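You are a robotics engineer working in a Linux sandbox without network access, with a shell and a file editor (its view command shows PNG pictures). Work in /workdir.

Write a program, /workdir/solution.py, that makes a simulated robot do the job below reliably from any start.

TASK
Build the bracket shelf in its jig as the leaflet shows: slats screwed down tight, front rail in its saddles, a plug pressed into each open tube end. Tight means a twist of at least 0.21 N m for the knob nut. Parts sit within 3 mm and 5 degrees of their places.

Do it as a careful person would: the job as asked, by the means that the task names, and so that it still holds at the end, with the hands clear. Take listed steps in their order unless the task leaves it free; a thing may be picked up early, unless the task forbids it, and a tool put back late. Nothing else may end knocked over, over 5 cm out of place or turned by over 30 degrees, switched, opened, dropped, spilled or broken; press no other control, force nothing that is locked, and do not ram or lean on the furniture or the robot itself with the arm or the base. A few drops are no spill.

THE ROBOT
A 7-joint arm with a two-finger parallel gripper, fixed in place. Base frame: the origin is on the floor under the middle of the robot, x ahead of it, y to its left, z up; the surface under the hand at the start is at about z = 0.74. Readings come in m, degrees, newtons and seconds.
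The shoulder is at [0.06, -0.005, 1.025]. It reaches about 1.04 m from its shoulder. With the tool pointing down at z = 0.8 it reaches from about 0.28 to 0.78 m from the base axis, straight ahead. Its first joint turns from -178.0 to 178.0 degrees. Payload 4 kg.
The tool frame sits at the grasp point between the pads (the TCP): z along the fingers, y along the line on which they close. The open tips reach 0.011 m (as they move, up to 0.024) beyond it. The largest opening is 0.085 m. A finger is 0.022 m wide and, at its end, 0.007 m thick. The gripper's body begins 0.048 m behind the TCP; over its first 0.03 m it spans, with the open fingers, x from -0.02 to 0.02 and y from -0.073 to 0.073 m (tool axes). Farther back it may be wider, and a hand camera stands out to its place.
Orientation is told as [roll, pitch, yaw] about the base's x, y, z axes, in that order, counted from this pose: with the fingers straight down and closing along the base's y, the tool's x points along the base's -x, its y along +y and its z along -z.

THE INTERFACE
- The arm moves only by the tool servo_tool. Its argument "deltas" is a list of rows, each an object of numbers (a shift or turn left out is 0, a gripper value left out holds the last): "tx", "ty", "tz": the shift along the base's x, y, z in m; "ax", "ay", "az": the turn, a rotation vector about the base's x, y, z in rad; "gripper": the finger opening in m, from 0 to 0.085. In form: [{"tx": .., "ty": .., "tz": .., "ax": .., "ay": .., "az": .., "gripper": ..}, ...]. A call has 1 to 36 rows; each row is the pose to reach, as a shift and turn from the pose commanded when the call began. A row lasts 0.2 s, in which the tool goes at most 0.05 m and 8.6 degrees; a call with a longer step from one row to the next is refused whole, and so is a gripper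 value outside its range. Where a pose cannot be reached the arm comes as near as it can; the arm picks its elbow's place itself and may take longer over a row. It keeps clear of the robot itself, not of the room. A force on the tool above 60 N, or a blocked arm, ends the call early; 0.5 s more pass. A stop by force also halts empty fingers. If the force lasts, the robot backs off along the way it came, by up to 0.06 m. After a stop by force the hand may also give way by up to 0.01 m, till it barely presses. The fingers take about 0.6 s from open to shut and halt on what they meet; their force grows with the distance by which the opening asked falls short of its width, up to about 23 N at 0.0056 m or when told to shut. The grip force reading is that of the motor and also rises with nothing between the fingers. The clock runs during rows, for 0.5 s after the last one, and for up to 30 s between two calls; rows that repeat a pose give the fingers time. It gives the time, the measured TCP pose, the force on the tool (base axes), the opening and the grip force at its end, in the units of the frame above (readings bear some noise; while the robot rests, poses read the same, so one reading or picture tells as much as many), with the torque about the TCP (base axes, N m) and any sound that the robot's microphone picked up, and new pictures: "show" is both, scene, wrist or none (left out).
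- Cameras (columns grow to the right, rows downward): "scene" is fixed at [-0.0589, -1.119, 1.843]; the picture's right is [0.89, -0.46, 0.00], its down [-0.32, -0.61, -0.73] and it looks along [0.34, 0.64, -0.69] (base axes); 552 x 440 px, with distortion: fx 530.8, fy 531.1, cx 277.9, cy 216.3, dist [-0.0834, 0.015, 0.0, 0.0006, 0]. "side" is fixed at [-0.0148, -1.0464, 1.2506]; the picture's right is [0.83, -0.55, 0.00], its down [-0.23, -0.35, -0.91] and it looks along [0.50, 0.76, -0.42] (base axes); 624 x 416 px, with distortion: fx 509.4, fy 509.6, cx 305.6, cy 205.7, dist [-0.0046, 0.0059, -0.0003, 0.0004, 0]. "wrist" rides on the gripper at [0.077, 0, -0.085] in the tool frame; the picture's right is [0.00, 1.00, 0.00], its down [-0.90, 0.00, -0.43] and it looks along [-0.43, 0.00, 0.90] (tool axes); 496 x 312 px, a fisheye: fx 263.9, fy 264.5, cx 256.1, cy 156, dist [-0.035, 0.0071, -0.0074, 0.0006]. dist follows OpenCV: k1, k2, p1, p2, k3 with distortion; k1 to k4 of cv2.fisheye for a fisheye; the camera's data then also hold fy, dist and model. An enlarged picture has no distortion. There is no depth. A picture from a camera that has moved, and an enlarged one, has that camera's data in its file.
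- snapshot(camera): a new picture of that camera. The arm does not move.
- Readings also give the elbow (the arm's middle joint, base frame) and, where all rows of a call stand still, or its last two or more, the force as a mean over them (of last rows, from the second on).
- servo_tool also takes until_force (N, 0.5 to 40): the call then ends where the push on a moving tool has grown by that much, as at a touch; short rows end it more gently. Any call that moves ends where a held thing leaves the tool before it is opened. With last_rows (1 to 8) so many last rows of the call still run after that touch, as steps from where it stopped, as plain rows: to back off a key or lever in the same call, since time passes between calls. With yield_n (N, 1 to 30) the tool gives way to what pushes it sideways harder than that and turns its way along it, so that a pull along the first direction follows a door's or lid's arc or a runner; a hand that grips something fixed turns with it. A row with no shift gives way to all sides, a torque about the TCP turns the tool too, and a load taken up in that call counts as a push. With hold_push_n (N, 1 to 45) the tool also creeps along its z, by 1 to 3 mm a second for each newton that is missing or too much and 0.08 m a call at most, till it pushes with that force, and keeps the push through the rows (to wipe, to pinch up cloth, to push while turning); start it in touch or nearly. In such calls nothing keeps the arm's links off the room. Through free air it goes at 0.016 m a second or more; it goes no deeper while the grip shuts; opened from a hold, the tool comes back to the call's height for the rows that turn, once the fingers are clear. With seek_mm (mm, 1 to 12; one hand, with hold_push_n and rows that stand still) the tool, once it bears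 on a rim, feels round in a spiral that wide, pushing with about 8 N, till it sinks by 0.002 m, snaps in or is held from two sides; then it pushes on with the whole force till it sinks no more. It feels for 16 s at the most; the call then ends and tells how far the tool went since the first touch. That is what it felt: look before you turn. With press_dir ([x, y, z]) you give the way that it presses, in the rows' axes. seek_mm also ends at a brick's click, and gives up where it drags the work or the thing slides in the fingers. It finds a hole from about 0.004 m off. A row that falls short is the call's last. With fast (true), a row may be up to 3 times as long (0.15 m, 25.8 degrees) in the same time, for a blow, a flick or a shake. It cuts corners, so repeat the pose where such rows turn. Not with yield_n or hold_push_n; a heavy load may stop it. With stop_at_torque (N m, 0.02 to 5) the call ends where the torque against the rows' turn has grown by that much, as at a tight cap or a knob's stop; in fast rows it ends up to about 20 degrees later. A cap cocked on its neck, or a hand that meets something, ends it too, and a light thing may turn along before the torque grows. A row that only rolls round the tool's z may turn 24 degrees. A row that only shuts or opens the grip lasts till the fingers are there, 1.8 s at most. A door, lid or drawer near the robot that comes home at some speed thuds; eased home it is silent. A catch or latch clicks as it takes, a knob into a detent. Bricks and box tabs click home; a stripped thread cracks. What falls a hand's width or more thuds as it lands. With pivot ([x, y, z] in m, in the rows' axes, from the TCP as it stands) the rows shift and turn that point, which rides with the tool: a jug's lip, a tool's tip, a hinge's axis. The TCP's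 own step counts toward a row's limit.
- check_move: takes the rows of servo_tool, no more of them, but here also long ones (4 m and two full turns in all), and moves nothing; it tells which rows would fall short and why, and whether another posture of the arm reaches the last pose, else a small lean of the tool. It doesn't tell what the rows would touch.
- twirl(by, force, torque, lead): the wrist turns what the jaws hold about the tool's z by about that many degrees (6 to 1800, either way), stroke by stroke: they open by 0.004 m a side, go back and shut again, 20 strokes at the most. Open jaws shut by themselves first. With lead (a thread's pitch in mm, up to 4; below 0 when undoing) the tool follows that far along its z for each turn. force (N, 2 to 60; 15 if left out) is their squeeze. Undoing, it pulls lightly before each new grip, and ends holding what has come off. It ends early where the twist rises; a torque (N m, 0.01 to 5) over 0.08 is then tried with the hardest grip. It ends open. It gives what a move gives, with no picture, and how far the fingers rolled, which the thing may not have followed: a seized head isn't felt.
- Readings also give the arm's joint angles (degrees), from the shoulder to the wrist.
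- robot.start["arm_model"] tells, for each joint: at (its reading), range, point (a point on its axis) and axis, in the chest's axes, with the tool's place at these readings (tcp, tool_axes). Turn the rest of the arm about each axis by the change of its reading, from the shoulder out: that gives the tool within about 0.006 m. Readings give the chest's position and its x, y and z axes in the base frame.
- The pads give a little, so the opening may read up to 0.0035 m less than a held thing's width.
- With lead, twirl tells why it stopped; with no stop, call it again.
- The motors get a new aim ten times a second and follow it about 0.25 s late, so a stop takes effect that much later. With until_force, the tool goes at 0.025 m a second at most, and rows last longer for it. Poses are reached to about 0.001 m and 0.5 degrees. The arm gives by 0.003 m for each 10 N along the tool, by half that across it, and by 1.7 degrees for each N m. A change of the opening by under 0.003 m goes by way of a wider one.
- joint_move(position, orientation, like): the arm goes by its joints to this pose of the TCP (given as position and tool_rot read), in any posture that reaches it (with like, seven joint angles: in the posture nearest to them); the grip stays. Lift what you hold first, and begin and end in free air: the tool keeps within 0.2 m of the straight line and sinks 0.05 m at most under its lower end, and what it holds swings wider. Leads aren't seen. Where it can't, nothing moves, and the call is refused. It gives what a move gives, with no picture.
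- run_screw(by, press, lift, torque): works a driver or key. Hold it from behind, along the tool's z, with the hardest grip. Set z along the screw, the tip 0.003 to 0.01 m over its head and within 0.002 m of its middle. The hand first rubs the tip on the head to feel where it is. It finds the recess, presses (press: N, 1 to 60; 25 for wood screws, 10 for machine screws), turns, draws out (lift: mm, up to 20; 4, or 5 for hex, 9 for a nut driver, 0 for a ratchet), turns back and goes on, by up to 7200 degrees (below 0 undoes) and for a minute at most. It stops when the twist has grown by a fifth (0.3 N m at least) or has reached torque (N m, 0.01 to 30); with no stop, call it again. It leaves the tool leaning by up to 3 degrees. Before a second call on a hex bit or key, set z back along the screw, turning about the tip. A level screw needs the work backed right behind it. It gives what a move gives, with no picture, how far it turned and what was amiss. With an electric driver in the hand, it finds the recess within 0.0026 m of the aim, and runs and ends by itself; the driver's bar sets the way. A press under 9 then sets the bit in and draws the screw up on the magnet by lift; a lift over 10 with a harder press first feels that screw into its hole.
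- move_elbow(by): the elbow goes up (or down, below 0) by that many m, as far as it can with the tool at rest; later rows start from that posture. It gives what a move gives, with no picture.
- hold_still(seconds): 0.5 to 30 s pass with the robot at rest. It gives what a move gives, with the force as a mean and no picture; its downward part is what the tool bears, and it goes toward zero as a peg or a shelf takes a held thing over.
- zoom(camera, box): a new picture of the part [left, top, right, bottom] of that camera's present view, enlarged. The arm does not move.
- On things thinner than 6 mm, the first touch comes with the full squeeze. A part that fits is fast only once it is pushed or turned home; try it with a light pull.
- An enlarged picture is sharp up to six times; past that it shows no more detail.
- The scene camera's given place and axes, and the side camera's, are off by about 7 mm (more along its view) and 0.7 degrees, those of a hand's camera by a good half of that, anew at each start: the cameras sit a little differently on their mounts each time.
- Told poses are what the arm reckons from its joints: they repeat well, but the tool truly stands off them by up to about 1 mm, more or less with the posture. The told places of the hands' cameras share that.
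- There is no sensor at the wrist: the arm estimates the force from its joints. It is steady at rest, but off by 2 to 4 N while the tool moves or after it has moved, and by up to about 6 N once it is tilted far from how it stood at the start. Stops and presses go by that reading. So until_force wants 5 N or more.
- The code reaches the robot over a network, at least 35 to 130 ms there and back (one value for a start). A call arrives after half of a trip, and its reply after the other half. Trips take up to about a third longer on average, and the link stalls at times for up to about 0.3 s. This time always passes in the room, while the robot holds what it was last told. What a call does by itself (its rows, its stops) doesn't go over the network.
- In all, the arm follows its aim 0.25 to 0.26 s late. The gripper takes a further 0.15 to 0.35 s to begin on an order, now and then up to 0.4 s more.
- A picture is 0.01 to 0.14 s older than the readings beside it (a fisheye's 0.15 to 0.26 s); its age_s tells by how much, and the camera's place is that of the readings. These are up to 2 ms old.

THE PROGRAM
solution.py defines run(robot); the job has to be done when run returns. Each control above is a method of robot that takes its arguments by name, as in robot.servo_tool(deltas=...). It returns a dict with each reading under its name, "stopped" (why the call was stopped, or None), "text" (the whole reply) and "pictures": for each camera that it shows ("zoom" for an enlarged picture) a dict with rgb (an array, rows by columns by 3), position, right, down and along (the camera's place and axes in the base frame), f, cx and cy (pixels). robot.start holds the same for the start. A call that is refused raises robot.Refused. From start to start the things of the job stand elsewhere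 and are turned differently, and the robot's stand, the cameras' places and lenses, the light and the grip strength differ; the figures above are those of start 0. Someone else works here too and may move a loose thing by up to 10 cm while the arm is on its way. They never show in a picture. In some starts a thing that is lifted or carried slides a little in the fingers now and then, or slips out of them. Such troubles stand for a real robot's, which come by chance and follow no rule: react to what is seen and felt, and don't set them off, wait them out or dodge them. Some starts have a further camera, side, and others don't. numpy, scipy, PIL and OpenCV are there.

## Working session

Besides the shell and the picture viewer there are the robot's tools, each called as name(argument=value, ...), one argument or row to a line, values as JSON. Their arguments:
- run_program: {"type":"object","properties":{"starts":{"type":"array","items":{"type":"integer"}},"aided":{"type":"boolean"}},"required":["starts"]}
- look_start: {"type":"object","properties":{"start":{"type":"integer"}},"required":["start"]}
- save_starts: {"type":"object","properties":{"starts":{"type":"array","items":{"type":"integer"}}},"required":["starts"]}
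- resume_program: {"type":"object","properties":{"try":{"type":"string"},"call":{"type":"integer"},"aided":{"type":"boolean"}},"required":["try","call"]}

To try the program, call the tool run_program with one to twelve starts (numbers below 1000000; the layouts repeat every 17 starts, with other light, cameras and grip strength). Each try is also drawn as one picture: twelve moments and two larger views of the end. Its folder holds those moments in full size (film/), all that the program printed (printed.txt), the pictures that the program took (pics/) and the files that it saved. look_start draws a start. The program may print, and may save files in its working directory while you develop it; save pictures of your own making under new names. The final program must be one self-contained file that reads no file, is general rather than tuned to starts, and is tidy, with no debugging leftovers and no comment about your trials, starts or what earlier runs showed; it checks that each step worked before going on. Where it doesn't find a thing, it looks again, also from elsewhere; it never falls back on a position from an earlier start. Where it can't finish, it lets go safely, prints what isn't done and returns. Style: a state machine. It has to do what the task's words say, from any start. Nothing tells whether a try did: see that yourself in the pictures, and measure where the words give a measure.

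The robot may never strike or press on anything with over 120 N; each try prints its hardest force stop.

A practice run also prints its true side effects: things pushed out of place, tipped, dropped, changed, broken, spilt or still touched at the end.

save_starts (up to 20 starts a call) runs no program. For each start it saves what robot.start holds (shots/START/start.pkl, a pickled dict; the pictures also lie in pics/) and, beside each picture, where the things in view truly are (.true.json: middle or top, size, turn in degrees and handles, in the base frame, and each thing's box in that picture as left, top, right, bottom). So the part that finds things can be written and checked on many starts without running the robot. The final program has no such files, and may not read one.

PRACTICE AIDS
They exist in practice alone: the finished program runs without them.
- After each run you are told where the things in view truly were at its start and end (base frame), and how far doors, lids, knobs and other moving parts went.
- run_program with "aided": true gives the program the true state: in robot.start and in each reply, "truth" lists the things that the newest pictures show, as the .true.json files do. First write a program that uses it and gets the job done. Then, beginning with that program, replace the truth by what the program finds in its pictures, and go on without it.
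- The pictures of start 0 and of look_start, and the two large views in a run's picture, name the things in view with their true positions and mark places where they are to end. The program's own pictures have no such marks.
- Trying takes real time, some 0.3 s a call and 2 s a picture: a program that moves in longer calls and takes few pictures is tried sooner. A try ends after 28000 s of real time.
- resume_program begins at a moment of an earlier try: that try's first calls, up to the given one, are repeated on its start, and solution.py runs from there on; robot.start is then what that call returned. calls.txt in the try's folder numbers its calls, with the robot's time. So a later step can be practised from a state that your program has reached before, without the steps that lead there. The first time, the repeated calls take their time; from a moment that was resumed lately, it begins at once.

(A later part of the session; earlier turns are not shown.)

```bash
cd /workdir; cat src/f_bench.py
```

```text
# ---------------------------------------------------------------- the bench and what lies on it

TABLE = shift(z=0.74)


def blue(tint):
    return ramp(-tint[..., 1] - tint[..., 2], -0.2, 0.5)


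# The cues below take tints that are counted from the bench top's.

def steel(tint):
    warmth = tint[..., 1] + tint[..., 2]
    return np.minimum(ramp(warmth, -0.1, -0.3), ramp(warmth, -0.85, -0.6))


def pine(tint):
    return ramp(tint[..., 2], 0.04, 0.13)


def red(tint):
    return ramp(tint[..., 1], 0.2, 0.5)


def black(tint):
    glossy = np.minimum(ramp(tint[..., 0], 0.3, -0.4), steel(tint - 0.05))
    return np.maximum(glossy, np.minimum(ramp(tint[..., 0], -1.1, -1.4), ramp(tint[..., 1] + tint[..., 2], -0.7, -0.5)))


def paper(tint):
    return np.minimum(ramp(tint[..., 1] + tint[..., 2], -0.05, -0.2), ramp(tint[..., 0], -0.4, -0.1))


LOOKALIKES = {BRACKET, RAIL, PLUG, POCKET, LEAFLET}, {SLAT}, {KNOB}


class Kind:
    """A kind of part: its shape, its looks, and the ways it can be laid on the bench, the handiest first.

    The shape is the same in symmetry turns about its z, and in rolls turns about its length.
    """

    def __init__(self, name, count, shape, cue, tone, rests, symmetry=1, rolls=1):
        self.name, self.count, self.shape, self.cue, self.tone = name, count, shape, cue, np.array(tone)
        self.rests, self.symmetry, self.rolls = rests, symmetry, rolls
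        self.small = np.ptp(shape.corners, axis=0).max() < 0.05
        self.core = shape.core(0.0015 if self.small else 0.004)

    def righted(self, place):
        """The same place, told with the most upright of the part's like sides on top."""
        middle = self.shape.corners.mean(axis=0)
        return max((place @ about(middle, turn("x", 360 * k / self.rolls)) for k in range(self.rolls)), key=lambda twin: twin[2, 2])


PLUG_IN_HOLDER = shift(z=0.020)
PLUG_LYING = shift(z=0.0122) @ turn("y", -77.5)

BRACKETS = Kind("bracket", 2, BRACKET, steel, WARMER, [shift(0.11, 0.11 * face, 0.0125) @ turn("x", 90 * face) for face in (-1, 1)])
SLATS = Kind("slat", 2, SLAT, pine, (0, -0.2, -0.9), [np.eye(4), shift(z=0.0225) @ turn("x", 55)], symmetry=2, rolls=2)
RAILS = Kind("rail", 1, RAIL, steel, WARMER, [np.eye(4)], symmetry=2, rolls=4)
KNOBS = Kind("knob", 4, KNOB, red, LESS_RED, [np.eye(4), shift(z=0.010) @ turn("y", -77), shift(z=0.0145) @ turn("y", -95)], symmetry=5)
PLUGS = Kind("plug", 6, PLUG, black, (0.6, 0.55, 0.55), [PLUG_LYING, shift(z=0.0125) @ turn("y", -90), shift(z=0.014)], symmetry=4)

# How the parts are laid out for the job, and the turns in which they are sought.
LAID_OUT = {BRACKETS: (BRACKETS.rests, range(0, 360, 3)), SLATS: (SLATS.rests[:1], range(0, 180, 2)), RAILS: (RAILS.rests, range(0, 180, 2)),
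            KNOBS: (KNOBS.rests[:1], [0]), PLUGS: ([PLUG_IN_HOLDER], range(0, 90, 10))}

# Where the camera looks on a tour: a point in the jig's frame, from how far, and the yaws and leans to choose from.
TOUR = (((-0.075, 0, 0.08), 0.36, (180,), (20, 30)), ((-0.10, -0.42, 0), 0.40, (-135, -90, -45), (0, 12)),
        ((-0.06, -0.20, 0), 0.40, (-135, -90, -45), (0, 12)), ((-0.075, 0, 0.08), 0.32, (-110, -90), (15, 25)),
        ((-0.24, -0.05, 0), 0.40, (-90, -45, 0), (0, 12)), ((-0.075, 0, 0.08), 0.34, (-20, 0, 20), (-20, -10, 0)),
        ((-0.12, 0.42, 0), 0.40, (-45, 0, 45), (0, 12)), ((-0.10, 0.22, 0), 0.40, (0, 45), (0, 12)),
        ((-0.075, 0, 0.08), 0.32, (45, 65), (15, 25)))
WIDER_TOUR = (((0.2, 0.42, 0), 0.45, (0, 30, 60), (-10, -20, -30)), ((0.2, 0.15, 0), 0.45, (-30, 0, 30), (-10, -20, -30)),
              ((-0.06, 0, 0.03), 0.5, (-90, -110, -70), (-42, -35)), ((-0.075, 0, 0.1), 0.48, (-45, 0, 45), (0, 10, -10)),
              ((-0.08, 0, 0.03), 0.42, (-30, 30, -45, 45), (-40, -30)), ((-0.06, 0, 0.03), 0.5, (90, 110, 70), (-42, -35)),
              ((0.1, -0.45, 0), 0.48, (-60, -30, 0), (-10, -20, -30)))


class Part(Thing):
    """A part of the shelf; it is loose until it has been built in."""

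    def __init__(self, kind, place):
        super().__init__(kind.shape, place)
        self.kind, self.loose = kind, True

    @property
    def upright(self):
        return self.place[2, 2] > 0.95


class Bench:
    """Knows where things are, and takes the hand about among them."""

    def __init__(self, arm):
        self.arm, self.planner = arm, arm.planner
        self.jig, self.top, self.walls = (Thing(shape, np.eye(4)) for shape in (JIG, BENCH, WALLS))
        self.fixtures, self.parts = [self.jig, self.top, self.walls], []

    def place_jig(self, place):
        self.jig.place = self.top.place = self.walls.place = place

    def things(self, *left_out):
        return [thing for thing in self.fixtures + self.parts if thing not in left_out]

    def standing(self, *left_out):
        """What rises far enough from the bench to hide things."""
        return [thing for thing in self.things(self.top, self.walls, *left_out)
                if thing.corners[:, 2].max() > self.jig.place[2, 3] + 0.06]

    def loose(self, kind):
        return [part for part in self.parts if part.kind is kind and part.loose]

    def missing(self, kind):
        return kind.count - sum(part.kind is kind for part in self.parts)

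    def risk(self, points):
        """How bad a fall from some points would be: the higher and the nearer to an open edge of the bench, the worse."""
        x, y, z = apply(inv(self.jig.place), points).T
        return z + 4 * np.clip(0.05 + 0.3 * z - np.minimum(x - BENCH_AREA[0], y - BENCH_AREA[2]), 0, None)

    def heap(self, part):
        """A part, and after it the loose parts close by it from the top down."""
        points = apply(part.place, part.shape.points(0.01))
        near = [other for other in self.parts if other.loose and other is not part and other.distance(points).min() < 0.02]
        return [part, *sorted(near, key=lambda other: -other.middle[2])]

    def buried(self, part):
        """Whether a loose part lies on this one."""
        lifted = apply(raised(part.place, 0.012), part.shape.points(0.004))
        return any(other.distance(lifted).min() < -0.004 for other in self.heap(part)[1:])

    def slides(self, part):
        """Level shifts that a part has room for; first those that leave it freest, and in easy reach."""
        points, others = apply(part.place, part.shape.points(0.01)), self.things(part, self.top)
        fixed = [thing for thing in others if thing not in self.heap(part)]
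        options = []
        for frame, length in itertools.product(spun(self.jig.place, 12), (0.04, 0.08)):
            slide = length * frame[:3, 0]
            gaps = self.planner.gaps(points + np.linspace(0, 1, 9)[:, None, None] * slide, 0, fixed)
            if gaps.min() > min(gaps[0], 0) - 0.003:
                room, middle = self.planner.gaps((points + slide)[:, None], 0, others).mean(), part.middle + slide
                options.append((self.risk(middle) + 0.3 * max(norm(middle[:2]), 0.6) - room, slide))
        return [slide for _, slide in sorted(options, key=lambda option: option[0])]

    def free_places(self, kind, rest):
        """For spots on the bench top, the nearest to the hand first, the turns in which a part has room to rest there."""
        x0, x1, y0, y1 = BENCH_AREA
        room, others = 0.055 if kind.small else 0.025, self.things(self.top)
        spots = [self.jig.place @ shift(x, y) for x in np.arange(x0, x1, 0.04) for y in np.arange(y0, y1, 0.04)]
        turns = np.array([turned @ rest for turned in spun(np.eye(4), 8)])
        points = np.array([apply(turned, kind.shape.points(0.025)) for turned in turns])
        for spot in sorted(spots, key=lambda spot: apart(spot, self.arm.aim)[0]):
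            x, y, _ = (points + (inv(self.jig.place) @ spot)[:3, 3]).T
            inside = np.min([x - x0, x1 - x, y - y0, y1 - y], axis=(0, 1)) > room
            if inside.any() and self.planner.gaps(spot[None, None, :3, 3], 0, others) > room:
                free = inside & (self.planner.gaps(apply(spot, points), 0, others) > room)
                if free.any():
                    yield spot @ turns[free]

    def cost(self, tools, onward=()):
        """How awkward it is for the arm to follow some poses and then the handiest of some onward ways."""
        balls, things = self.arm.balls(), self.things()
        cost, joints = self.planner.posture(tools, self.arm.joints, balls, things)
        if joints is None or not onward:
            return cost
        return cost + min(self.planner.posture(way, joints, balls, things)[0] for way in onward)

    def ways_out(self, tool):
        """Straight ways from a pose into the open, the best first."""
        balls, things = self.arm.balls(), self.things()
        back = -tool[:3, 2]
        ways = [UP, back, back * (1, 1, 0) + 0.05 * UP] + [frame[:3, 0] + 0.1 * UP for frame in spun(self.jig.place, 8)]
        options = []
        for way in ways:
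            line = [pose(length * way / norm(way)) @ tool for length in np.arange(0, 0.25, 0.01)]
            gaps = self.planner.hand_gap(line, balls, things)
            options += [(gaps[end] - gaps[0] - 0.001 * end, line[:end + 1:2]) for end in (4, 8, 12, 18, 24)
                        if gaps[:end].min() > min(gaps[0] - MM, 0.008)]
        return [line for gain, line in sorted(options, key=lambda option: -option[0]) if gain > 0]

    def withdraw(self):
        """Takes the hand straight out into the open, if it is not there."""
        arm = self.arm
        for line in self.ways_out(arm.aim):
            if self.planner.can_follow(arm.joints, line, arm.balls(), self.things()):
                return arm.line(line[-1], step=0.015)

    def get_to(self, tools):
        """Takes the tool to the first of some poses, in a posture from which it can follow the rest; tells whether there was a way."""
        arm, things = self.arm, self.things()

        def posture(poses):
            return self.planner.posture(poses, arm.joints, arm.balls(), things)[1]

        joints = posture(tools)
        if joints is None or arm.travel(tools[0], joints, things, self.risk):
            return joints is not None
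        self.withdraw()
        entries = ((line[-1], posture([*line[::-1], *tools])) for line in [*self.ways_out(tools[0]), tools[:1]])
        for entry, joints in itertools.islice((pair for pair in entries if pair[1] is not None), 3):
            if arm.travel(entry, joints, things, self.risk):
                arm.line(tools[0], step=0.015)
                return True
        return False

    def go(self, tools):
        if not self.get_to(tools):
            raise Setback("there is no free way for the arm")

    def look_from(self, tools, points=None):
        """A view from the handiest of some poses, or None if none can be reached."""
        gaps = self.planner.hand_gap(tools, self.arm.balls(), self.things())
        costs = np.array([self.cost([tool]) if gap > 0.025 else np.inf for tool, gap in zip(tools, gaps)])
        costs += [(slant(tool) / 15) ** 2 for tool in tools]
        for index in np.argsort(costs)[:2]:
            if np.isfinite(costs[index]) and self.get_to([tools[index]]):
                return self.arm.look(points)
        return None

    @contextlib.contextmanager
    def keeping_clear_of(self, *things):
        self.fixtures += things
        try:
            yield
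        finally:
            self.fixtures = [thing for thing in self.fixtures if thing not in things]

    def tour(self, stops):
        """Views from well above anything that may lie on the bench."""
        self.arm.open_to(0.085)
        with self.keeping_clear_of(Thing(UNSEEN, self.jig.place)):
            views = [self.look_from([viewpoint(self.jig.place @ pose(point), distance, yaw, lean) for yaw in yaws for lean in leans])
                     for point, distance, yaws, leans in stops]
        return [view for view in views if view]

    def close_ups(self, part, count=3):
        """Enlarged views of a part from directions well apart, with as little in the way as may be."""
        middle, core, others = part.middle, apply(part.place, part.kind.core), self.things(part)
        frame = pose(middle, self.jig.place[:3, :3])
        around = np.vstack([part.corners + step for step in (-0.015, 0.015)])
        tools = [viewpoint(frame, distance, yaw, lean) for distance in ((0.2, 0.28, 0.4) if part.kind.small else (0.3, 0.38))
                 for yaw in range(0, 360, 30) for lean in (25, 0, -25, -45)]
        eyes = np.array([(tool @ MOUNT)[:3, 3] for tool in tools])
        open_view = np.array([np.mean(~np.any([other.hides(core, eye) for other in others], axis=0)) for eye in eyes])
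        distances = norm(eyes - middle, axis=1)
        directions, merit, views = (eyes - middle) / distances[:, None], open_view - distances, []
        while len(views) < count and merit.max() > -0.1:
            best = np.flatnonzero(merit > merit.max() - 0.15)
            view = self.look_from([tools[index] for index in best], around)
            if view is None:
                merit[best] = -1
            else:
                views.append(view)
                way = view.camera[:3, 3] - middle
                merit -= 2 * np.clip(directions @ way / norm(way) - 0.6, 0, None)
        return views


class Finder:
    """Finds the jig and the parts in the hand camera's views, and enters them on the bench."""

    def __init__(self, bench):
        self.bench, self.arm = bench, bench.arm
        self.wood = None    # the bench top's tint

    def spot_jig(self, picture):
        """Finds about where the jig stands from a picture of the whole scene."""
        view = View(picture, camera_place(picture))
        found = Plan([view], TABLE, (0, 1.0, -0.9, 0.6), 0.011, 0.006).search(blue, JIG, np.eye(4), range(0, 360, 5), band=0.015)
        if not found:
            raise Setback("the jig is not in sight")
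        turned = [found[0][1] @ about((-0.078, 0, 0), turn("z", angle)) for angle in (0, 90, 180, 270)]
        self.bench.place_jig(max((cover(view, blue(tints(view.rgb)), JIG, place) for place in turned), key=lambda pair: pair[0])[1])

    def calibrate(self, views):
        """Finds the jig exactly, and how the hand camera sits: the jig tells its turn, the fingers its shift."""
        place = cover(views[0], blue(tints(views[0].rgb)), JIG, self.bench.jig.place)[1]
        place, agreement, error = fit_edges(views, JIG, place, (10, 10, 1, 0, 0, 2), (15, 10, 6, 4, 2), WARMER,
                                            mount_doubt=(4, 4, 5, 0.5, 0.5, 0.5))
        for _ in range(3):
            fingers = [View(view.picture, MOUNT @ self.arm.mount_error @ error) for view in views]
            shifted = fit_edges(fingers, pad_edges(self.arm.opening), np.eye(4), np.zeros(6), (2, 1, 0.7), BRIGHTER,
                                mount_doubt=(2, 2, 2, 0, 0, 0))[2]
            for view in views:
                view.camera = view.camera @ shifted
            place, agreement, turned = fit_edges(views, JIG, place, (3, 3, 3, 0.1, 0.1, 1), (3, 1.5, 1.5), WARMER,
                                                 mount_doubt=(0, 0, 0, 0.5, 0.5, 0.5))
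            error = error @ shifted @ turned
        if agreement < 0.5:
            raise Setback("the jig is not where the fixed camera shows it")
        self.bench.place_jig(place)
        self.arm.mount_error = self.arm.mount_error @ error

    def find_leaflet(self, views):
        jig = self.bench.jig
        plan = Plan(views, jig.place, BENCH_AREA, 0, 0.004, [jig])
        self.wood = np.median(plan.tints[plan.seen], axis=0)
        feet = plan.search(lambda tint: paper(tint - self.wood), LEAFLET_FOOT, np.eye(4), range(-30, 31, 2), band=0.012)
        fits = [fit_edges(views, LEAFLET, foot @ LEAFLET_LEAN, (10, 10, 0, 0, 2, 3), (20, 10, 5, 3), things=[jig], axes=foot)
                for _, foot in feet[:5]]
        place, agreement, _ = max(fits, key=lambda result: result[1], default=(None, 0, None))
        if agreement > 0.45:
            self.bench.fixtures.append(Thing(LEAFLET, place))

    def evidence(self, view, part):
        """What each pixel says for or against a part being there; steel mirrors its surroundings, so little speaks against it."""
        bench, cue = self.bench, part.kind.cue
        group = next(group for group in LOOKALIKES if part.shape in group)
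        explained = view.silhouette([thing for thing in bench.things(part) if thing.shape in group], margin=1)
        evidence = cue(tints(view.rgb) - self.wood)
        return np.where(evidence < 0, 0.7 if cue is steel else 2, view.silhouette([bench.top]) & ~explained) * evidence

    def colour_share(self, part, views):
        """How much of a part shows its colour in the views, as far as it is in sight."""
        core, others = apply(part.place, part.kind.core), self.bench.things(part, self.bench.top)
        cues = np.concatenate([map_coordinates(part.kind.cue(tints(view.rgb) - self.wood), view.pixels(core).T[::-1], order=0)
                               [view.shows(core, others)] for view in views])
        return np.mean(cues > 0) if len(cues) else 0.0

    def confirm(self, part, views, doubt=3.0):
        """Tells whether a part at rest is seen near its known place, and if so corrects that."""
        bench = self.bench
        views = sorted(views, key=lambda view: norm(view.camera[:3, 3] - part.middle))[:3]
        spin = 30 if part.kind is KNOBS else 4
        on_bench = part.corners[:, 2].max() < bench.jig.place[2, 3] + 0.04
        tilt, tone = (0, part.kind.tone) if on_bench else (2, np.zeros(3))
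        place, agreement, _ = fit_edges(views, part.shape, part.place, (doubt, doubt, 0.7, tilt, tilt, spin), (2 * doubt, doubt, 2, 1.2, 1),
                                        tone, bench.standing(part), axes=pose(part.middle, bench.jig.place[:3, :3]))
        known, part.place = part.place, place
        if agreement < 0.35 or self.colour_share(part, views) < 0.4:
            part.place = known
        return part.place is place

    def find_laid_out(self, views):
        """Enters the parts that lie the way they are laid out for the job."""
        bench = self.bench
        plan = Plan(views, bench.jig.place, BENCH_AREA, 0.02, 0.003, bench.standing())
        for kind, (rests, turns) in LAID_OUT.items():
            found = [pair for rest in rests for pair in plan.search(lambda tint: kind.cue(tint - self.wood), kind.shape, rest, turns)]
            for score, place in sorted(found, key=lambda pair: -pair[0]):
                if not bench.missing(kind) or score < 0.45:
                    break
                part, points = Part(kind, place), apply(place, kind.shape.points(0.008))
                overlap = max((np.mean(other.distance(points) < 0.002) for other in bench.parts), default=0)
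                if overlap < 0.15 and self.confirm(part, views, 4.0):
                    bench.parts.append(part)
        bench.fixtures += [Thing(PEDESTAL, plug.place) for plug in bench.loose(PLUGS)]

    def survey(self):
        """The first look over the bench."""
        views = self.bench.tour(TOUR)
        if len(views) < 4:
            raise Setback("the bench cannot be looked over")
        self.calibrate(views)
        self.find_leaflet(views)
        self.find_laid_out(views)

    def hull(self, part, views, frame, low, high, cell):
        bench = self.bench
        return Hull(views, [self.evidence(view, part) for view in views], frame, low, high, cell, bench.things(part, bench.top, bench.walls))

    def identify(self, part):
        """Looks closely round the known place of a part; tells whether it is there, however it lies, and if so corrects its place."""
        bench, kind = self.bench, part.kind
        views = bench.close_ups(part)
        if len(views) < 2:
            return False
        corners, margin = apply(inv(bench.jig.place), part.corners), 0.02 if kind.small else 0.05
        hull = self.hull(part, views, bench.jig.place, np.maximum(corners.min(axis=0) - margin, (-1, -1, 0)), corners.max(axis=0) + margin,
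                         0.0012 if kind.small else 0.004)
        results, others = [], bench.things(part, bench.top)
        for score, place in hull.search(kind.core, 12):
            place, agreement, _ = fit_edges(views, part.shape, place, (3, 3, 3, 8, 8, 8), (4, 3, 2, 1.5, 1) if kind.small else (10, 7, 5, 3, 2, 1.5),
                                            kind.tone, others, axes=pose(Thing(part.shape, place).middle))
            results.append((agreement + hull.score(kind.core, place), agreement, place))
        _, agreement, place = max(results, key=lambda result: result[0])
        part.place = kind.righted(place)
        return agreement > 0.35 and self.colour_share(part, views) > (0.8 if kind.small else 0.4)

    def hunt(self, kind, views):
        """Enters the missing parts of a kind, wherever and however they have come to lie."""
        bench = self.bench
        hull = self.hull(Part(kind, np.eye(4)), views, bench.jig.place, *BENCH_SPACE, 0.007)
        for _ in range(6):
            score, place = hull.search(kind.core, 1)[0]
            if not bench.missing(kind) or score < 0.05:
                break
            part = Part(kind, place)
            hull.clear(part)
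            bench.parts.append(part)
            seen = False
            try:
                seen = self.identify(part)
            finally:
                if not seen:
                    bench.parts.remove(part)

    def search(self):
        """Looks over the bench anew: forgets the loose parts that have gone, and finds the missing ones."""
        bench = self.bench
        views = bench.tour(TOUR + WIDER_TOUR)
        if not any(thing.shape is LEAFLET for thing in bench.fixtures):
            self.find_leaflet(views)
        bench.parts = [part for part in bench.parts if not part.loose or self.confirm(part, views) or self.identify(part)]
        for kind in filter(bench.missing, LAID_OUT):
            self.hunt(kind, views)
```

```bash
cd /workdir; cat src/g_hand.py
```

```text
# ---------------------------------------------------------------- handling parts

def from_above(point, yaw, width):
    """A grasp straight down with the fingertips at a point and the camera towards yaw."""
    return pose(point) @ turn("z", yaw) @ DOWN @ shift(z=-fingertip(width))


def over_floor(tool, balls):
    """Whether the hand stays above the floor of the frame that its pose is given in."""
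    return slant(tool) < 70 and (apply(tool, balls[:, :3])[:, 2] - balls[:, 3]).min() > 0.5 * MM


class Grip:
    """A way to take a part.

    A grasp is a demerit and the pose of the tool in the part's frame. The hand comes with
    that opening, takes a last look from hover away, and shuts on that width.
    """

    def __init__(self, grasps, width, opening, hover):
        self.grasps, self.width, self.opening, self.hover = grasps, width, opening, hover


def pinches(frames, depths, width, opening, hover):
    """A roomy and a tight grip that close along the y of one of some frames, from any side, with the fingertips one of some depths past its origin."""
    grasps = [(4 * i + 4 * j, frame @ turn("y", tilt) @ from_above((0, 0, -depth * MM), yaw, width))
              for i, frame in enumerate(frames) for j, depth in enumerate(depths) for tilt in range(0, 360, 15) for yaw in (0, 180)]
    return [Grip(grasps, width, opening, hover), Grip(grasps, width, width + 0.006, hover)]


BRACKET_BY_SIDE = Grip([(abs(tilt) + yaw / 45, shift(-0.076, 0, 0.1875) @ turn("x", 90 * face) @ turn("y", tilt)
                         @ from_above((0, 0, (abs(tilt) / 5.5 - 9.5) * MM), yaw, 0.025))
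                        for yaw in (0, 180) for face in (1, -1) for tilt in (0, -15, 15, -30, 30)], 0.025, 0.045, 0.1)
BRACKET_BY_TOP = Grip([(0, from_above((-0.076, 0, 0.179), 0, 0.025))], 0.025, 0.06, 0.09)
SLAT_BY_EDGES = Grip([(2 * i + 6 * j, from_above((x, 0, z), 0, 0.055))
                      for i, x in enumerate((0.032, 0.05, 0.01)) for j, z in enumerate((0.003, 0.0075))], 0.055, 0.065, 0.08)
RAIL_BY_MIDDLE = Grip([(8 * i, from_above((x, 0, 0.008), 0, 0.025)) for i, x in enumerate((0, 0.03))], 0.025, 0.042, 0.1)
KNOB_BY_HEAD = Grip([(0, from_above((0, 0, 0.009), yaw, 0.029)) for yaw in (90, -90)], 0.029, 0.045, 0.06)
PLUG_BY_TOP = Grip([(0, from_above((0, 0, 0.002), 0, 0.025))], 0.025, 0.042, 0.05)
PLUG_ASLANT = Grip([(0, shift(-0.003, 0, 0.0105) @ turn("y", 50) @ from_above((0, 0, 0), 180, 0.025))], 0.025, 0.042, 0.05)
PLUG_BY_SIDE = Grip([(0, shift(-0.0095, 0, 0.0135) @ turn("y", 90) @ from_above((0, 0, 0), 180, 0.025))], 0.025, 0.042, 0.05)
PLUG_AGAINST_TUBE = Grip([(0, shift(0.0057, 0, -0.0048) @ turn("y", 70) @ from_above((0, 0, 0), yaw, 0.04)) for yaw in (90, -90)], 0.04, 0.052, 0.04)

# The grip that a part is laid ready for, and the grips for one that lies awkwardly.
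HANDY = {BRACKETS: BRACKET_BY_SIDE, SLATS: SLAT_BY_EDGES, RAILS: RAIL_BY_MIDDLE, KNOBS: KNOB_BY_HEAD, PLUGS: PLUG_BY_SIDE}
ANYHOW = {
    BRACKETS: pinches([shift(x, 0, 0.1875) @ turn("x", roll) for x in (-0.076, -0.11, -0.036) for roll in (90, 0)]
                      + [shift(z=0.145) @ turn("z", spin) for spin in (90, 0)], (9, 4), 0.025, 0.045, 0.1),
    SLATS: pinches([shift(x, 0, 0.0075) for x in (0, 0.04, 0.075)], (4, 0), 0.055, 0.065, 0.08)
    + pinches([shift(x, y, 0.0075) @ turn("x", 90) for x in (0, 0.04, 0.075) for y in (-0.015, 0.015)], (8,), 0.015, 0.032, 0.08),
    RAILS: pinches([shift(x, 0, 0.0125) @ turn("x", roll) for x in (0, 0.035, 0.07) for roll in (0, 90)], (8, 3), 0.025, 0.042, 0.1),
    KNOBS: pinches([shift(z=z) @ turn("z", spin) for z in (0.0155, 0.012) for spin in (90, 0)], (7, 2), 0.029, 0.04, 0.06)
    + pinches([shift(z=0.0105) @ turn("x", 90)], (7, 2), 0.021, 0.036, 0.06),
    PLUGS: pinches([shift(z=z) for z in (0.0055, 0.0095, 0.0015)], (7, 3, 0), 0.025, 0.042, 0.05)
    + pinches([shift(z=-0.0015) @ turn("x", 90)], (7, 3), 0.025, 0.042, 0.05),
}


class Hand:
    """Picks parts up, keeps an eye on them, and lets them go."""

    def __init__(self, finder):
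        self.finder, self.bench, self.arm = finder, finder.bench, finder.arm
        self.origin = None      # the place that the held part was taken from

    def choices(self, part, grip, goals=()):
        """Pairs of the part's place and a grasp on it that is clear of other things; first the handiest, here and at one of the goals."""
        bench, gap, options = self.bench, self.bench.planner.hand_gap, []
        wide, shut, floor = hand_balls(grip.opening), hand_balls(grip.width), inv(bench.jig.place)
        for place, (demerit, grasp) in itertools.product(spun(part.place, part.kind.symmetry), grip.grasps):
            tool = place @ grasp
            if over_floor(floor @ tool, shut) and over_floor(floor @ tool, wide):
                down = [tool @ shift(z=-back) for back in (grip.hover, 0.6 * grip.hover, 0.03, 0.015, 0)]
                up = [raised(tool, height) for height in (0, 0.025, 0.05)]
                room = min(gap(down, wide, bench.things(bench.top)).min(), gap(up, shut, bench.things(part, bench.top)).min())
                if room > 1.2 * MM:
                    options.append((demerit + 60 / (room / MM + 1) + (slant(tool) / 15) ** 2, [down[0], tool, up[-1]], place, grasp))
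        costed = (((penalty + bench.cost(way, [[raised(goal @ grasp, 0.05), goal @ grasp] for goal in goals])), place, grasp)
                  for penalty, way, place, grasp in sorted(options, key=lambda option: option[0]))
        reachable = itertools.islice((option for option in costed if np.isfinite(option[0])), 12)
        return [option[1:] for option in sorted(reachable, key=lambda option: option[0])]

    def pick(self, part, grip, goals=(), away=UP):
        """Takes a part that is to go to one of some places, after a last look at it; tells whether the grip can get at it."""
        arm, bench, name = self.arm, self.bench, part.kind.name
        for place, grasp in [] if bench.buried(part) else self.choices(part, grip, goals)[:4]:
            arm.open_to(grip.opening)
            tool = place @ grasp
            if bench.get_to([tool @ shift(z=-grip.hover), tool, raised(tool, 0.05)]):
                break
        else:
            return False
        part.place = place
        if not self.finder.confirm(part, [arm.look(part.corners)], 2.5):
            raise Setback(f"the {name} is no longer where it was seen")
        tool = part.place @ grasp
        arm.line(tool @ shift(z=-0.035))
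        if arm.feel(tool, 10):
            raise Setback(f"the fingers met something beside the {name}")
        arm.open_to(0)
        if not -0.004 < arm.opening - grip.width < 0.003:
            raise Setback(f"the fingers shut to {arm.opening / MM:.0f} mm on the {name}")
        self.origin = part.place
        bench.parts.remove(part)
        bench.fixtures += [Thing(POCKET, holder.place) for holder in bench.fixtures
                           if holder.shape is PEDESTAL and apart(holder.place, part.place)[0] < 0.01]
        arm.held, arm.grasp = part, grasp @ pose((inv(tool) @ arm.tool)[:3, 3] * [1, 0, 1])
        arm.line(pose(0.05 * away) @ arm.aim, step=0.012)
        return True

    def reach(self, places, grip):
        """Brings the open fingers round a seated part, which is at any of some places."""
        arm = self.arm
        ways = [[place @ grasp @ shift(z=-back) for back in (0.04, 0)] for place in places for demerit, grasp in grip.grasps if not demerit]
        way = min(ways, key=self.bench.cost)
        arm.open_to(grip.opening)
        self.bench.go(way)
        if arm.feel(way[-1], 10):
            raise Setback("the fingers met something")

    def carry(self, places, offset):
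        """Brings the held part near the handiest of some places, the tool offset along its own axes; gives that place."""
        ways = [[place @ self.arm.grasp @ pose(offset), place @ self.arm.grasp] for place in places]
        best = int(np.argmin([self.bench.cost(way) for way in ways]))
        self.bench.go(ways[best])
        return places[best]

    def check_grasp(self, view):
        """Corrects how the held part sits in the fingers, where it may have slid or pivoted."""
        arm, part = self.arm, self.arm.held
        expected, pads = arm.aim @ inv(arm.grasp), arm.aim @ shift(z=0.015)
        spin = 10 if part.kind is KNOBS else 1
        fits = [fit_edges([view], part.shape, expected, (1.5, 0.5, 0.4, 0.5, 1, spin), (3, 2, 1, 0.7), axes=pads)]
        if fits[0][1] < 0.65 or apart(fits[0][0], expected)[0] > 0.0013:
            fits += [fit_edges([view], part.shape, pads @ shift(z=sag) @ turn("y", pivot) @ inv(pads) @ expected,
                               (4, 0.5, 3, 0.5, 4, spin), (8, 5, 3, 2, 1, 0.7), axes=pads) for sag in (0, 0.005) for pivot in (0, -8, 8)]
        place, agreement, _ = max(fits, key=lambda result: result[1] + 0.08 * (result is fits[0]))
        if agreement < 0.4:
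            raise Setback(f"the {part.kind.name} has shifted in the fingers")
        part.place, arm.grasp = place, inv(place) @ arm.aim

    def lower(self, place, above, force):
        """Sets the held part down from that far above a place; tells how far short of it the part has stopped."""
        arm = self.arm
        goal = place @ arm.grasp
        arm.settle(raised(goal, above))
        arm.feel(raised(goal, -0.003), force, step=0.004)
        return arm.short_of(goal, -UP)

    def hand_over(self):
        """Counts the held part as lying where it now is."""
        arm = self.arm
        if arm.held:
            arm.held.place = arm.tool @ inv(arm.grasp)
            self.bench.parts.append(arm.held)
            arm.held = None

    def release(self, back=0.05):
        """Opens the fingers and draws them back."""
        arm = self.arm
        self.hand_over()
        arm.open_to(min(arm.opening + 0.016, 0.065))
        arm.line(arm.aim @ shift(z=-back), step=0.015)

    def free_place(self, rest):
        """Where the held part can lie on the bench the way rest says, handy for this grasp and for the next; or None."""
        arm, bench, kind = self.arm, self.bench, self.arm.held.kind
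        balls, others = arm.balls(arm.opening + 0.02), bench.things(bench.top)
        next_grasp = min(HANDY[kind].grasps + [(40, arm.grasp)], key=lambda pair: pair[0] + slant(rest @ pair[1]))[1]
        best = np.inf, None
        for rank, places in enumerate(bench.free_places(kind, rest)):
            if 2 * rank > best[0] - 10:
                break
            for place in places:
                way, onward = ([raised(tool, 0.05), tool, tool @ shift(z=-0.05)] for tool in (place @ arm.grasp, place @ next_grasp))
                if bench.planner.hand_gap(way + onward, balls, others).min() > 0.015:
                    best = min(best, (2 * rank + bench.cost(way, [onward]), place), key=lambda pair: pair[0])
        return best[1]

    def put_down(self, *to_come):
        """Lays the held part on the bench, clear of things to come and as handily as its grasp allows; or else where it was taken."""
        arm, part = self.arm, self.arm.held
        rests = [twin for rest in part.kind.rests for twin in spun(rest, part.kind.symmetry)
                 if over_floor(raised(twin @ arm.grasp, 0.003), hand_balls(arm.opening))]
        with self.bench.keeping_clear_of(*to_come):
            place = next((place for place in map(self.free_place, rests) if place is not None), self.origin)
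        self.bench.go([raised(place @ arm.grasp, 0.05), place @ arm.grasp])
        self.lower(place, 0.025, 6)
        self.release()
        part.place = place

    def take_anyhow(self, part):
        """Takes a part in whatever way lets it be laid down most handily; tells whether it can be got at."""
        for rest, grip in itertools.product(part.kind.rests, ANYHOW[part.kind]):
            balls = hand_balls(grip.width)
            grasps = [(demerit + (slant(rest @ grasp) / 15) ** 2, grasp) for demerit, grasp in grip.grasps if over_floor(rest @ grasp, balls)]
            if self.pick(part, Grip(grasps, grip.width, grip.opening, grip.hover)):
                return True
        return False

    def drag(self, part):
        """Presses the shut fingertips on a part and draws it into the open; tells whether they can get at it."""
        arm, bench, balls = self.arm, self.bench, hand_balls(0)
        top = max(apply(part.place, part.shape.points(0.006)), key=lambda point: point[2] - norm((point - part.middle)[:2]))
        tools = [pose(top) @ turn("z", yaw) @ turn("y", tilt) @ from_above((0, 0, 0), 0, 0)
                 for yaw in range(0, 360, 30) for tilt in (0, 20, -20, 40, -40, 55, -55)]
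        arm.open_to(0)
        for slide in bench.slides(part)[:8]:
            ways = [[pose(share * slide + height * UP) @ tool for share, height in ((0, 0.03), (0, 0.004), (0.5, 0.004), (1, 0.004), (1, 0.03))]
                    for tool in tools]
            free = [way for way in ways if bench.planner.hand_gap(way, balls, bench.things(part, bench.top)).min() > 2 * MM]
            way = min(free, key=lambda way: bench.cost(way) + (slant(way[0]) / 15) ** 2, default=None)
            if way and bench.get_to(way):
                break
        else:
            return False
        if arm.feel(raised(way[1], -0.012), 6, step=0.003):
            arm.follow(between(arm.aim, pose(slide) @ arm.aim, 0.004, 1), hold_push_n=8, press_dir=(-UP).tolist())
            arm.aim, part.place = arm.tool, pose(slide) @ part.place
        arm.line(raised(arm.aim, 0.03))
        return True

    def make_way(self, part, *to_come):
        """Lays a part, or else one that is heaped with it, in the open, or drags one there; tells whether any can be got at."""
        heap = self.bench.heap(part)
        moved = next(filter(self.take_anyhow, heap), None) or next(filter(self.drag, heap), None)
        if self.arm.held:
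            self.put_down(*to_come)
        if moved and not self.finder.identify(moved):
            raise Setback(f"the {moved.kind.name} is not where it was left")
        return moved is not None

    def clear(self, away):
        """Gets the hand empty and into the open; what it holds is first drawn away in that direction."""
        arm = self.arm
        if arm.held:
            arm.feel(pose(0.04 * away) @ arm.aim, 15)
            self.put_down()
        elif arm.shut:
            arm.open_to(min(arm.opening + 0.016, 0.065))
        self.bench.withdraw()
```

```bash
cd /workdir; cat src/h_steps.py
```

```text
# ---------------------------------------------------------------- the leaflet's steps

SIDES = {"left": 1, "right": -1}


class Step:
    """Brings one part to its seat, which is given in the jig's frame."""

    kind = grip = None
    base = None     # the step whose part this one may push out of place

    def __init__(self, hand, name, seat):
        self.hand, self.arm, self.bench = hand, hand.arm, hand.bench
        self.name, self.local_seat = name, seat
        self.part, self.tries = None, 0
        self.caught = self.done = False     # a part that has caught must not be pulled at

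    @property
    def seat(self):
        return self.bench.jig.place @ self.local_seat

    @property
    def seats(self):
        """The places at which the part sits right."""
        return spun(self.seat, self.kind.symmetry)

    def at_seat(self, place):
        return apart(place, self.seat)[0] < 0.016

    def away(self, place):
        """The direction in which a part comes away from a place."""
        return self.seat[:3, 2] if self.at_seat(place) else UP

    def preference(self, part):
        """Of the loose parts, the one for which this is least is taken."""
        return norm(part.middle - self.bench.jig.middle)

    def reopen(self):
        self.done, self.part.loose = False, True

    def fetch(self):
        """Takes the part; tells whether it lies so that this can be done."""
        return self.hand.pick(self.part, self.grip, self.seats, self.away(self.part.place))

    def fit(self):
        """Brings the held part to its seat."""
        raise NotImplementedError

    def secure(self):
        """Makes the seated part fast, where that is a job of its own."""

    def glance(self):
        """Views of the seat from where the hand has let go."""
        return [self.arm.look(apply(self.seat, (1.5 if self.kind.small else 1) * self.kind.shape.corners))]

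    def offset(self, views, slides=(0,)):
        """How far from its seat the views show the part, along the jig's axes; infinite if they do not show it.

        The part is sought slid by each of some distances along its x.
        """
        part, jig = self.part, self.bench.jig.place
        seated = Thing(part.shape, min(self.seats, key=lambda seat: apart(seat, part.place)[1]))
        fits = [fit_edges(views, part.shape, seated.place @ shift(x=slide), (2, 2, 1, 1, 1, 30 if self.kind is KNOBS else 1), (5, 3, 1.5, 1),
                          things=self.bench.things(part), axes=pose(seated.middle, jig[:3, :3])) for slide in slides]
        place, agreement, _ = max(fits, key=lambda result: result[1])
        return (Thing(part.shape, place).middle - seated.middle) @ jig[:3, :3] if agreement > 0.4 else np.full(3, np.inf)

    def check(self):
        """Tells whether the part is seen where it belongs: at a glance, or else from other sides."""
        part = self.part
        if norm(self.offset(self.glance())) > 0.003 and norm(self.offset(self.bench.close_ups(part))) > 0.003:
            return False
        part.place = min(self.seats, key=lambda seat: apart(seat, part.place)[1])
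        return True

    def locate(self, view, shape, place, height_doubt=0.7):
        """Where a shape near the seat is as the hand now sees it."""
        found, agreement, _ = fit_edges([view], shape, place, (2, 2, height_doubt, 0, 0, 0), (4, 3, 1.5, 0.7),
                                        things=[self.arm.held, *(part for part in self.bench.parts if part.kind is SLATS)],
                                        axes=self.bench.jig.place)
        if agreement < 0.35:
            raise Setback(f"the place for the {self.kind.name} is not where it should be")
        return found

    def set_down(self, seat, above):
        """Lowers the held part into its seat, and feels for the way in if it stops short."""
        arm = self.arm
        if self.hand.lower(seat, above, 8) > 0.004:
            arm.follow([arm.aim] * 10, hold_push_n=10, seek_mm=3)
            if arm.short_of(seat @ arm.grasp, -UP) > 0.004:
                raise Setback(f"the {self.kind.name} did not go down into its place")
            arm.feel(seat @ arm.grasp, 8, step=0.002)
        self.hand.release(back=0.08)


class SetBracket(Step):
    kind, grip = BRACKETS, BRACKET_BY_TOP
    twin = None     # the step of the other bracket

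    def preference(self, part):
        return super().preference(part) - part.upright

    def fetch(self):
        side = np.sign(self.part.place[2, 1])
        if not self.part.upright and self.twin.done and side * self.twin.local_seat[1, 3] > 0:
            # The fork that this bracket needs is taken, so the seated bracket changes sides first.
            self.twin.reopen()
            self.part = self.twin.part
        return (self.part.upright or self.stand_up(side)) and super().fetch()

    def stand_up(self, side):
        """Takes the bracket by its side and stands it across the jig's fork on that side, to be taken from above."""
        arm, hand = self.arm, self.hand
        rest = (self.bench.jig.place @ shift(-0.171, side * 0.11, 0.198) @ turn("z", side * 12) @ turn("y", 5)
                @ shift(0.12, 0, -0.175))
        if not hand.pick(self.part, BRACKET_BY_SIDE, [rest]):
            return False
        self.bench.go([raised(rest @ arm.grasp, 0.06), rest @ arm.grasp])
        hand.check_grasp(arm.look())
        goal = rest @ arm.grasp
        arm.line(raised(goal, 0.012))
        arm.feel(raised(goal, -0.009), 10)
        if abs(arm.short_of(goal, -UP)) > 0.005:
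            raise Setback("the bracket did not come down in the fork")
        hand.release()
        arm.line(raised(arm.aim, 0.1))
        return True

    def fit(self):
        arm, seat = self.arm, self.seat
        hover = seat @ shift(-0.025, 0, 0.05) @ arm.grasp
        if apart(arm.aim, hover)[0] < 0.1:
            arm.line(hover)
        else:
            self.bench.go([hover, seat @ arm.grasp])
        self.hand.check_grasp(arm.look())
        leaning = shift(x=-0.0015) @ about((0, 0, 0.1875), turn("y", -2.5)) @ arm.grasp
        arm.line(seat @ shift(-0.015, 0, 0.034) @ arm.grasp)
        arm.settle(raised(seat @ leaning, 0.034))
        if not arm.feel(raised(seat @ leaning, 0.016), 15):
            arm.feel(raised(seat @ arm.grasp, -0.002), 15)
        if arm.short_of(seat @ arm.grasp, -UP) > 0.003:
            raise Setback("the bracket's foot did not go into its socket")
        self.hand.release(back=0.09)


class PressPlug(Step):
    """Presses a plug into an end of a tube that the jig backs."""

    kind = PLUGS

    def __init__(self, hand, name, tube, end):
        super().__init__(hand, name, max(spun(tube.local_seat @ end, 4), key=lambda seat: seat[2, 0]))
        self.base, self.level = tube, self.local_seat[2, 0] > 0.5
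        self.grip = PLUG_BY_SIDE if self.level else PLUG_BY_TOP

    @property
    def snapped(self):
        """Whether the plug was heard to snap in, and not to pop out again."""
        return self.arm.heard.rfind("snap") > self.arm.heard.rfind("pop")

    def preference(self, part):
        return norm(part.middle[:2]) + (part.upright == self.level)

    def fetch(self):
        hand, part = self.hand, self.part
        if not self.level:
            return super().fetch() or hand.pick(part, PLUG_ASLANT, self.seats)
        if part.upright and hand.pick(part, PLUG_ASLANT):
            hand.put_down()
        return hand.pick(part, self.grip, [self.seat], self.away(part.place))

    def fit(self):
        arm, tube = self.arm, self.base
        seat = self.hand.carry([self.seat], (0.045, 0, -0.012)) if self.level else self.hand.carry(self.seats, (-0.025, 0, -0.03))
        view = arm.look(np.vstack([apply(place, PLUG.corners) for place in (seat, arm.aim @ inv(arm.grasp))]))
        self.hand.check_grasp(view)
        mouth = self.locate(view, tube.kind.shape, tube.seat, 0.2 if self.level else 0.7) @ inv(tube.seat) @ seat

        def tool(out, up=0.0):
            return raised(mouth @ shift(z=out) @ arm.grasp, up)

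        arm.heard = ""
        try:
            self.caught = self.insert(tool, -mouth[:3, 2])
        finally:
            self.caught |= self.snapped
            if self.caught:
                self.hand.hand_over()
        if not self.caught:
            raise Setback("the plug did not go into the tube")
        self.hand.release()

    def insert(self, tool, way):
        """Tells whether the plug went into the tube; tool gives the tool's pose with the plug so far out and so far up."""
        arm = self.arm
        arm.line(tool(0.028))
        arm.settle(tool(0.018))
        arm.feel(tool(-0.001), 6, step=0.003)
        if arm.short_of(tool(0), way) > 0.004:
            arm.follow([arm.aim] * 10, hold_push_n=12, seek_mm=3, press_dir=way.tolist())
        if arm.short_of(tool(0), way) > 0.005:
            return False
        arm.follow([pose(0.005 * way) @ arm.tool] * 2)
        arm.follow([pose(0.0005 * way) @ arm.tool])
        return True

    def secure(self):
        for _ in range(3):
            if not self.snapped:
                self.push_home()
        if not self.snapped:
            self.caught = False
            raise Setback("the plug did not snap in")

    def push_home(self):
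        """Pushes on the plug's cap with the shut fingers."""
        arm, grasp = self.arm, self.grip.grasps[0][1]
        ways = [[seat @ shift(z=out) @ grasp for out in (0.028, 0.003)] for seat in ([self.seat] if self.level else self.seats)]
        way = min(ways, key=self.bench.cost)
        arm.open_to(0)
        self.bench.go(way)
        arm.feel(way[-1], 9, step=0.003)
        arm.line(way[0])
        arm.open_to(self.grip.opening)
        arm.line(arm.aim @ shift(z=-0.03))


class PressRailPlug(PressPlug):
    """The rail slides in its saddles before a plug snaps, so the plug is first put in loosely and then pinched home."""

    def insert(self, tool, way):
        """The stem comes down the rim until it slips into the mouth; it is in if it can then bear down on the rail."""
        arm = self.arm
        arm.line(tool(0.028, 0.003))
        arm.settle(tool(0.0165, 0.0033))
        arm.follow(between(arm.aim, tool(0.009, -0.001), 0.001, 1) + between(tool(0.009), tool(-0.006), 0.003, 1) + [tool(-0.006)] * 2)
        unloaded = arm.reading["mean force"][2]
        arm.follow([tool(-0.006, -0.003)] + [tool(-0.006, -0.005)] * 3)
        loaded = arm.reading["mean force"][2]
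        arm.follow([tool(-0.006), tool(-0.004), tool(-0.004)])
        return loaded - unloaded > 4

    def secure(self):
        super().secure()
        self.base.secure()

    def push_home(self):
        """One fingertip holds the rail by its top while the other closes on the cap."""
        arm = self.arm
        self.base.secure()
        self.hand.reach([self.seat], PLUG_AGAINST_TUBE)
        arm.open_to(0.028)
        self.hand.release()


class LaySlat(Step):
    kind, grip = SLATS, SLAT_BY_EDGES

    def fit(self):
        arm = self.arm
        seat = self.hand.carry(self.seats, (0, -0.05, -0.05))
        self.hand.check_grasp(arm.look())
        stud = seat @ shift(x=0.11)
        view = arm.look(apply(stud, [(0, 0, 0), (0, 0, 0.028), (0, 0.05, 0.065), (0, 0.08, 0.065)]))
        self.hand.check_grasp(view)
        self.set_down(self.locate(view, STUD, stud) @ shift(x=-0.11), 0.032)


class ScrewKnob(Step):
    kind, grip = KNOBS, KNOB_BY_HEAD
    TORQUE = 0.32

    @property
    def seats(self):
        return spun(self.seat, 8)

    def fit(self):
        arm = self.arm
        seat = self.hand.carry(self.seats, (-0.025, 0, -0.03))
        view = arm.look(np.vstack([apply(seat, [(0, 0, 0), (0, 0, 0.013)]), apply(arm.aim @ inv(arm.grasp), 1.4 * KNOB.corners)]))
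        self.hand.check_grasp(view)
        seat = raised(self.locate(view, STUD, raised(seat, -0.015)), 0.015)
        arm.line(raised(seat @ arm.grasp, 0.022))
        if self.hand.lower(seat, 0.016, 6) > 0.009:
            arm.follow([arm.aim] * 6, hold_push_n=8, seek_mm=3)
        if arm.short_of(seat @ arm.grasp, -UP) > 0.009:
            raise Setback("the knob did not go over its stud")
        self.hand.hand_over()
        self.caught = True

    def secure(self):
        arm = self.arm
        if not arm.shut:
            self.hand.reach([raised(seat, self.part.place[2, 3] - seat[2, 3]) for seat in self.seats], self.grip)
        for _ in range(6):
            reason = arm.call("twirl", by=1800, lead=1.0, torque=self.TORQUE)["stopped"]
            arm.aim = arm.tool
            if reason:
                break
        self.hand.release(back=0.04)
        if "torque asked for" not in (reason or ""):
            raise Setback(f"the knob did not come tight: {reason}")
        self.part.place = self.seat


class LayRail(Step):
    kind, grip = RAILS, RAIL_BY_MIDDLE

    def fit(self):
        self.set_down(self.hand.carry(self.seats, (0, 0, -0.05)), 0.018)

    def secure(self):
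        """Slides the rail along in its saddles until it lies midway."""
        arm = self.arm
        for _ in range(3):
            across, along, above = self.offset(self.glance())
            if abs(along) < 0.0012 or np.hypot(across, above) > 0.004:
                break
            self.hand.reach(self.seats, self.grip)
            arm.open_to(0)
            arm.line(pose(-along * self.bench.jig.place[:3, 1]) @ raised(arm.aim, MM), step=0.002, rest=1)
            self.hand.release()

    def glance(self):
        """Views of both ends from above the middle."""
        tools = [viewpoint(self.seat, 0.25, yaw, lean) for yaw in (90, -90) for lean in (0, 10, -10)]
        if min(apart(self.arm.aim, tool)[0] for tool in tools) > 0.003:
            self.bench.look_from(tools)
        return [self.arm.look(apply(self.seat @ end, 2 * PLUG.corners)) for end in RAIL_ENDS]

    def offset(self, views):
        """Counted from where the same views show the brackets."""
        brackets = [part for part in self.bench.parts if part.kind is BRACKETS]
        seen = [fit_edges(views, BRACKET, part.place, (2, 2, 0.2, 0, 0, 0), (4, 2, 1), things=self.bench.things(part))[0] for part in brackets]
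        drift = np.mean([place[:3, 3] - part.place[:3, 3] for place, part in zip(seen, brackets)], axis=0)
        return super().offset(views, np.arange(-0.016, 0.017, 0.004)) - drift @ self.bench.jig.place[:3, :3]


def leaflet(hand):
    """The steps in the leaflet's order."""
    brackets = {side: SetBracket(hand, f"{side} bracket", shift(0, sign * 0.11, 0.012)) for side, sign in SIDES.items()}
    brackets["left"].twin, brackets["right"].twin = brackets["right"], brackets["left"]
    rows = dict(zip(("back", "front"), STUDS_X))
    rail = LayRail(hand, "front rail", shift(SADDLE_X, 0, 0.212) @ turn("z", 90))
    return [
        *brackets.values(),
        *(PressPlug(hand, f"plug in the {side} {name}", bracket, end)
          for name, end in (("upright", UPRIGHT_END), ("arm", ARM_END)) for side, bracket in brackets.items()),
        *(LaySlat(hand, f"{row} slat", shift(x, 0, 0.212) @ turn("z", 90)) for row, x in rows.items()),
        *(ScrewKnob(hand, f"{row} {side} knob nut", shift(x, sign * 0.11, 0.227)) for row, x in rows.items() for side, sign in SIDES.items()),
        rail,
        *(PressRailPlug(hand, f"plug in the rail's {side} end", rail, end) for side, end in zip(SIDES, RAIL_ENDS)),
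    ]
```

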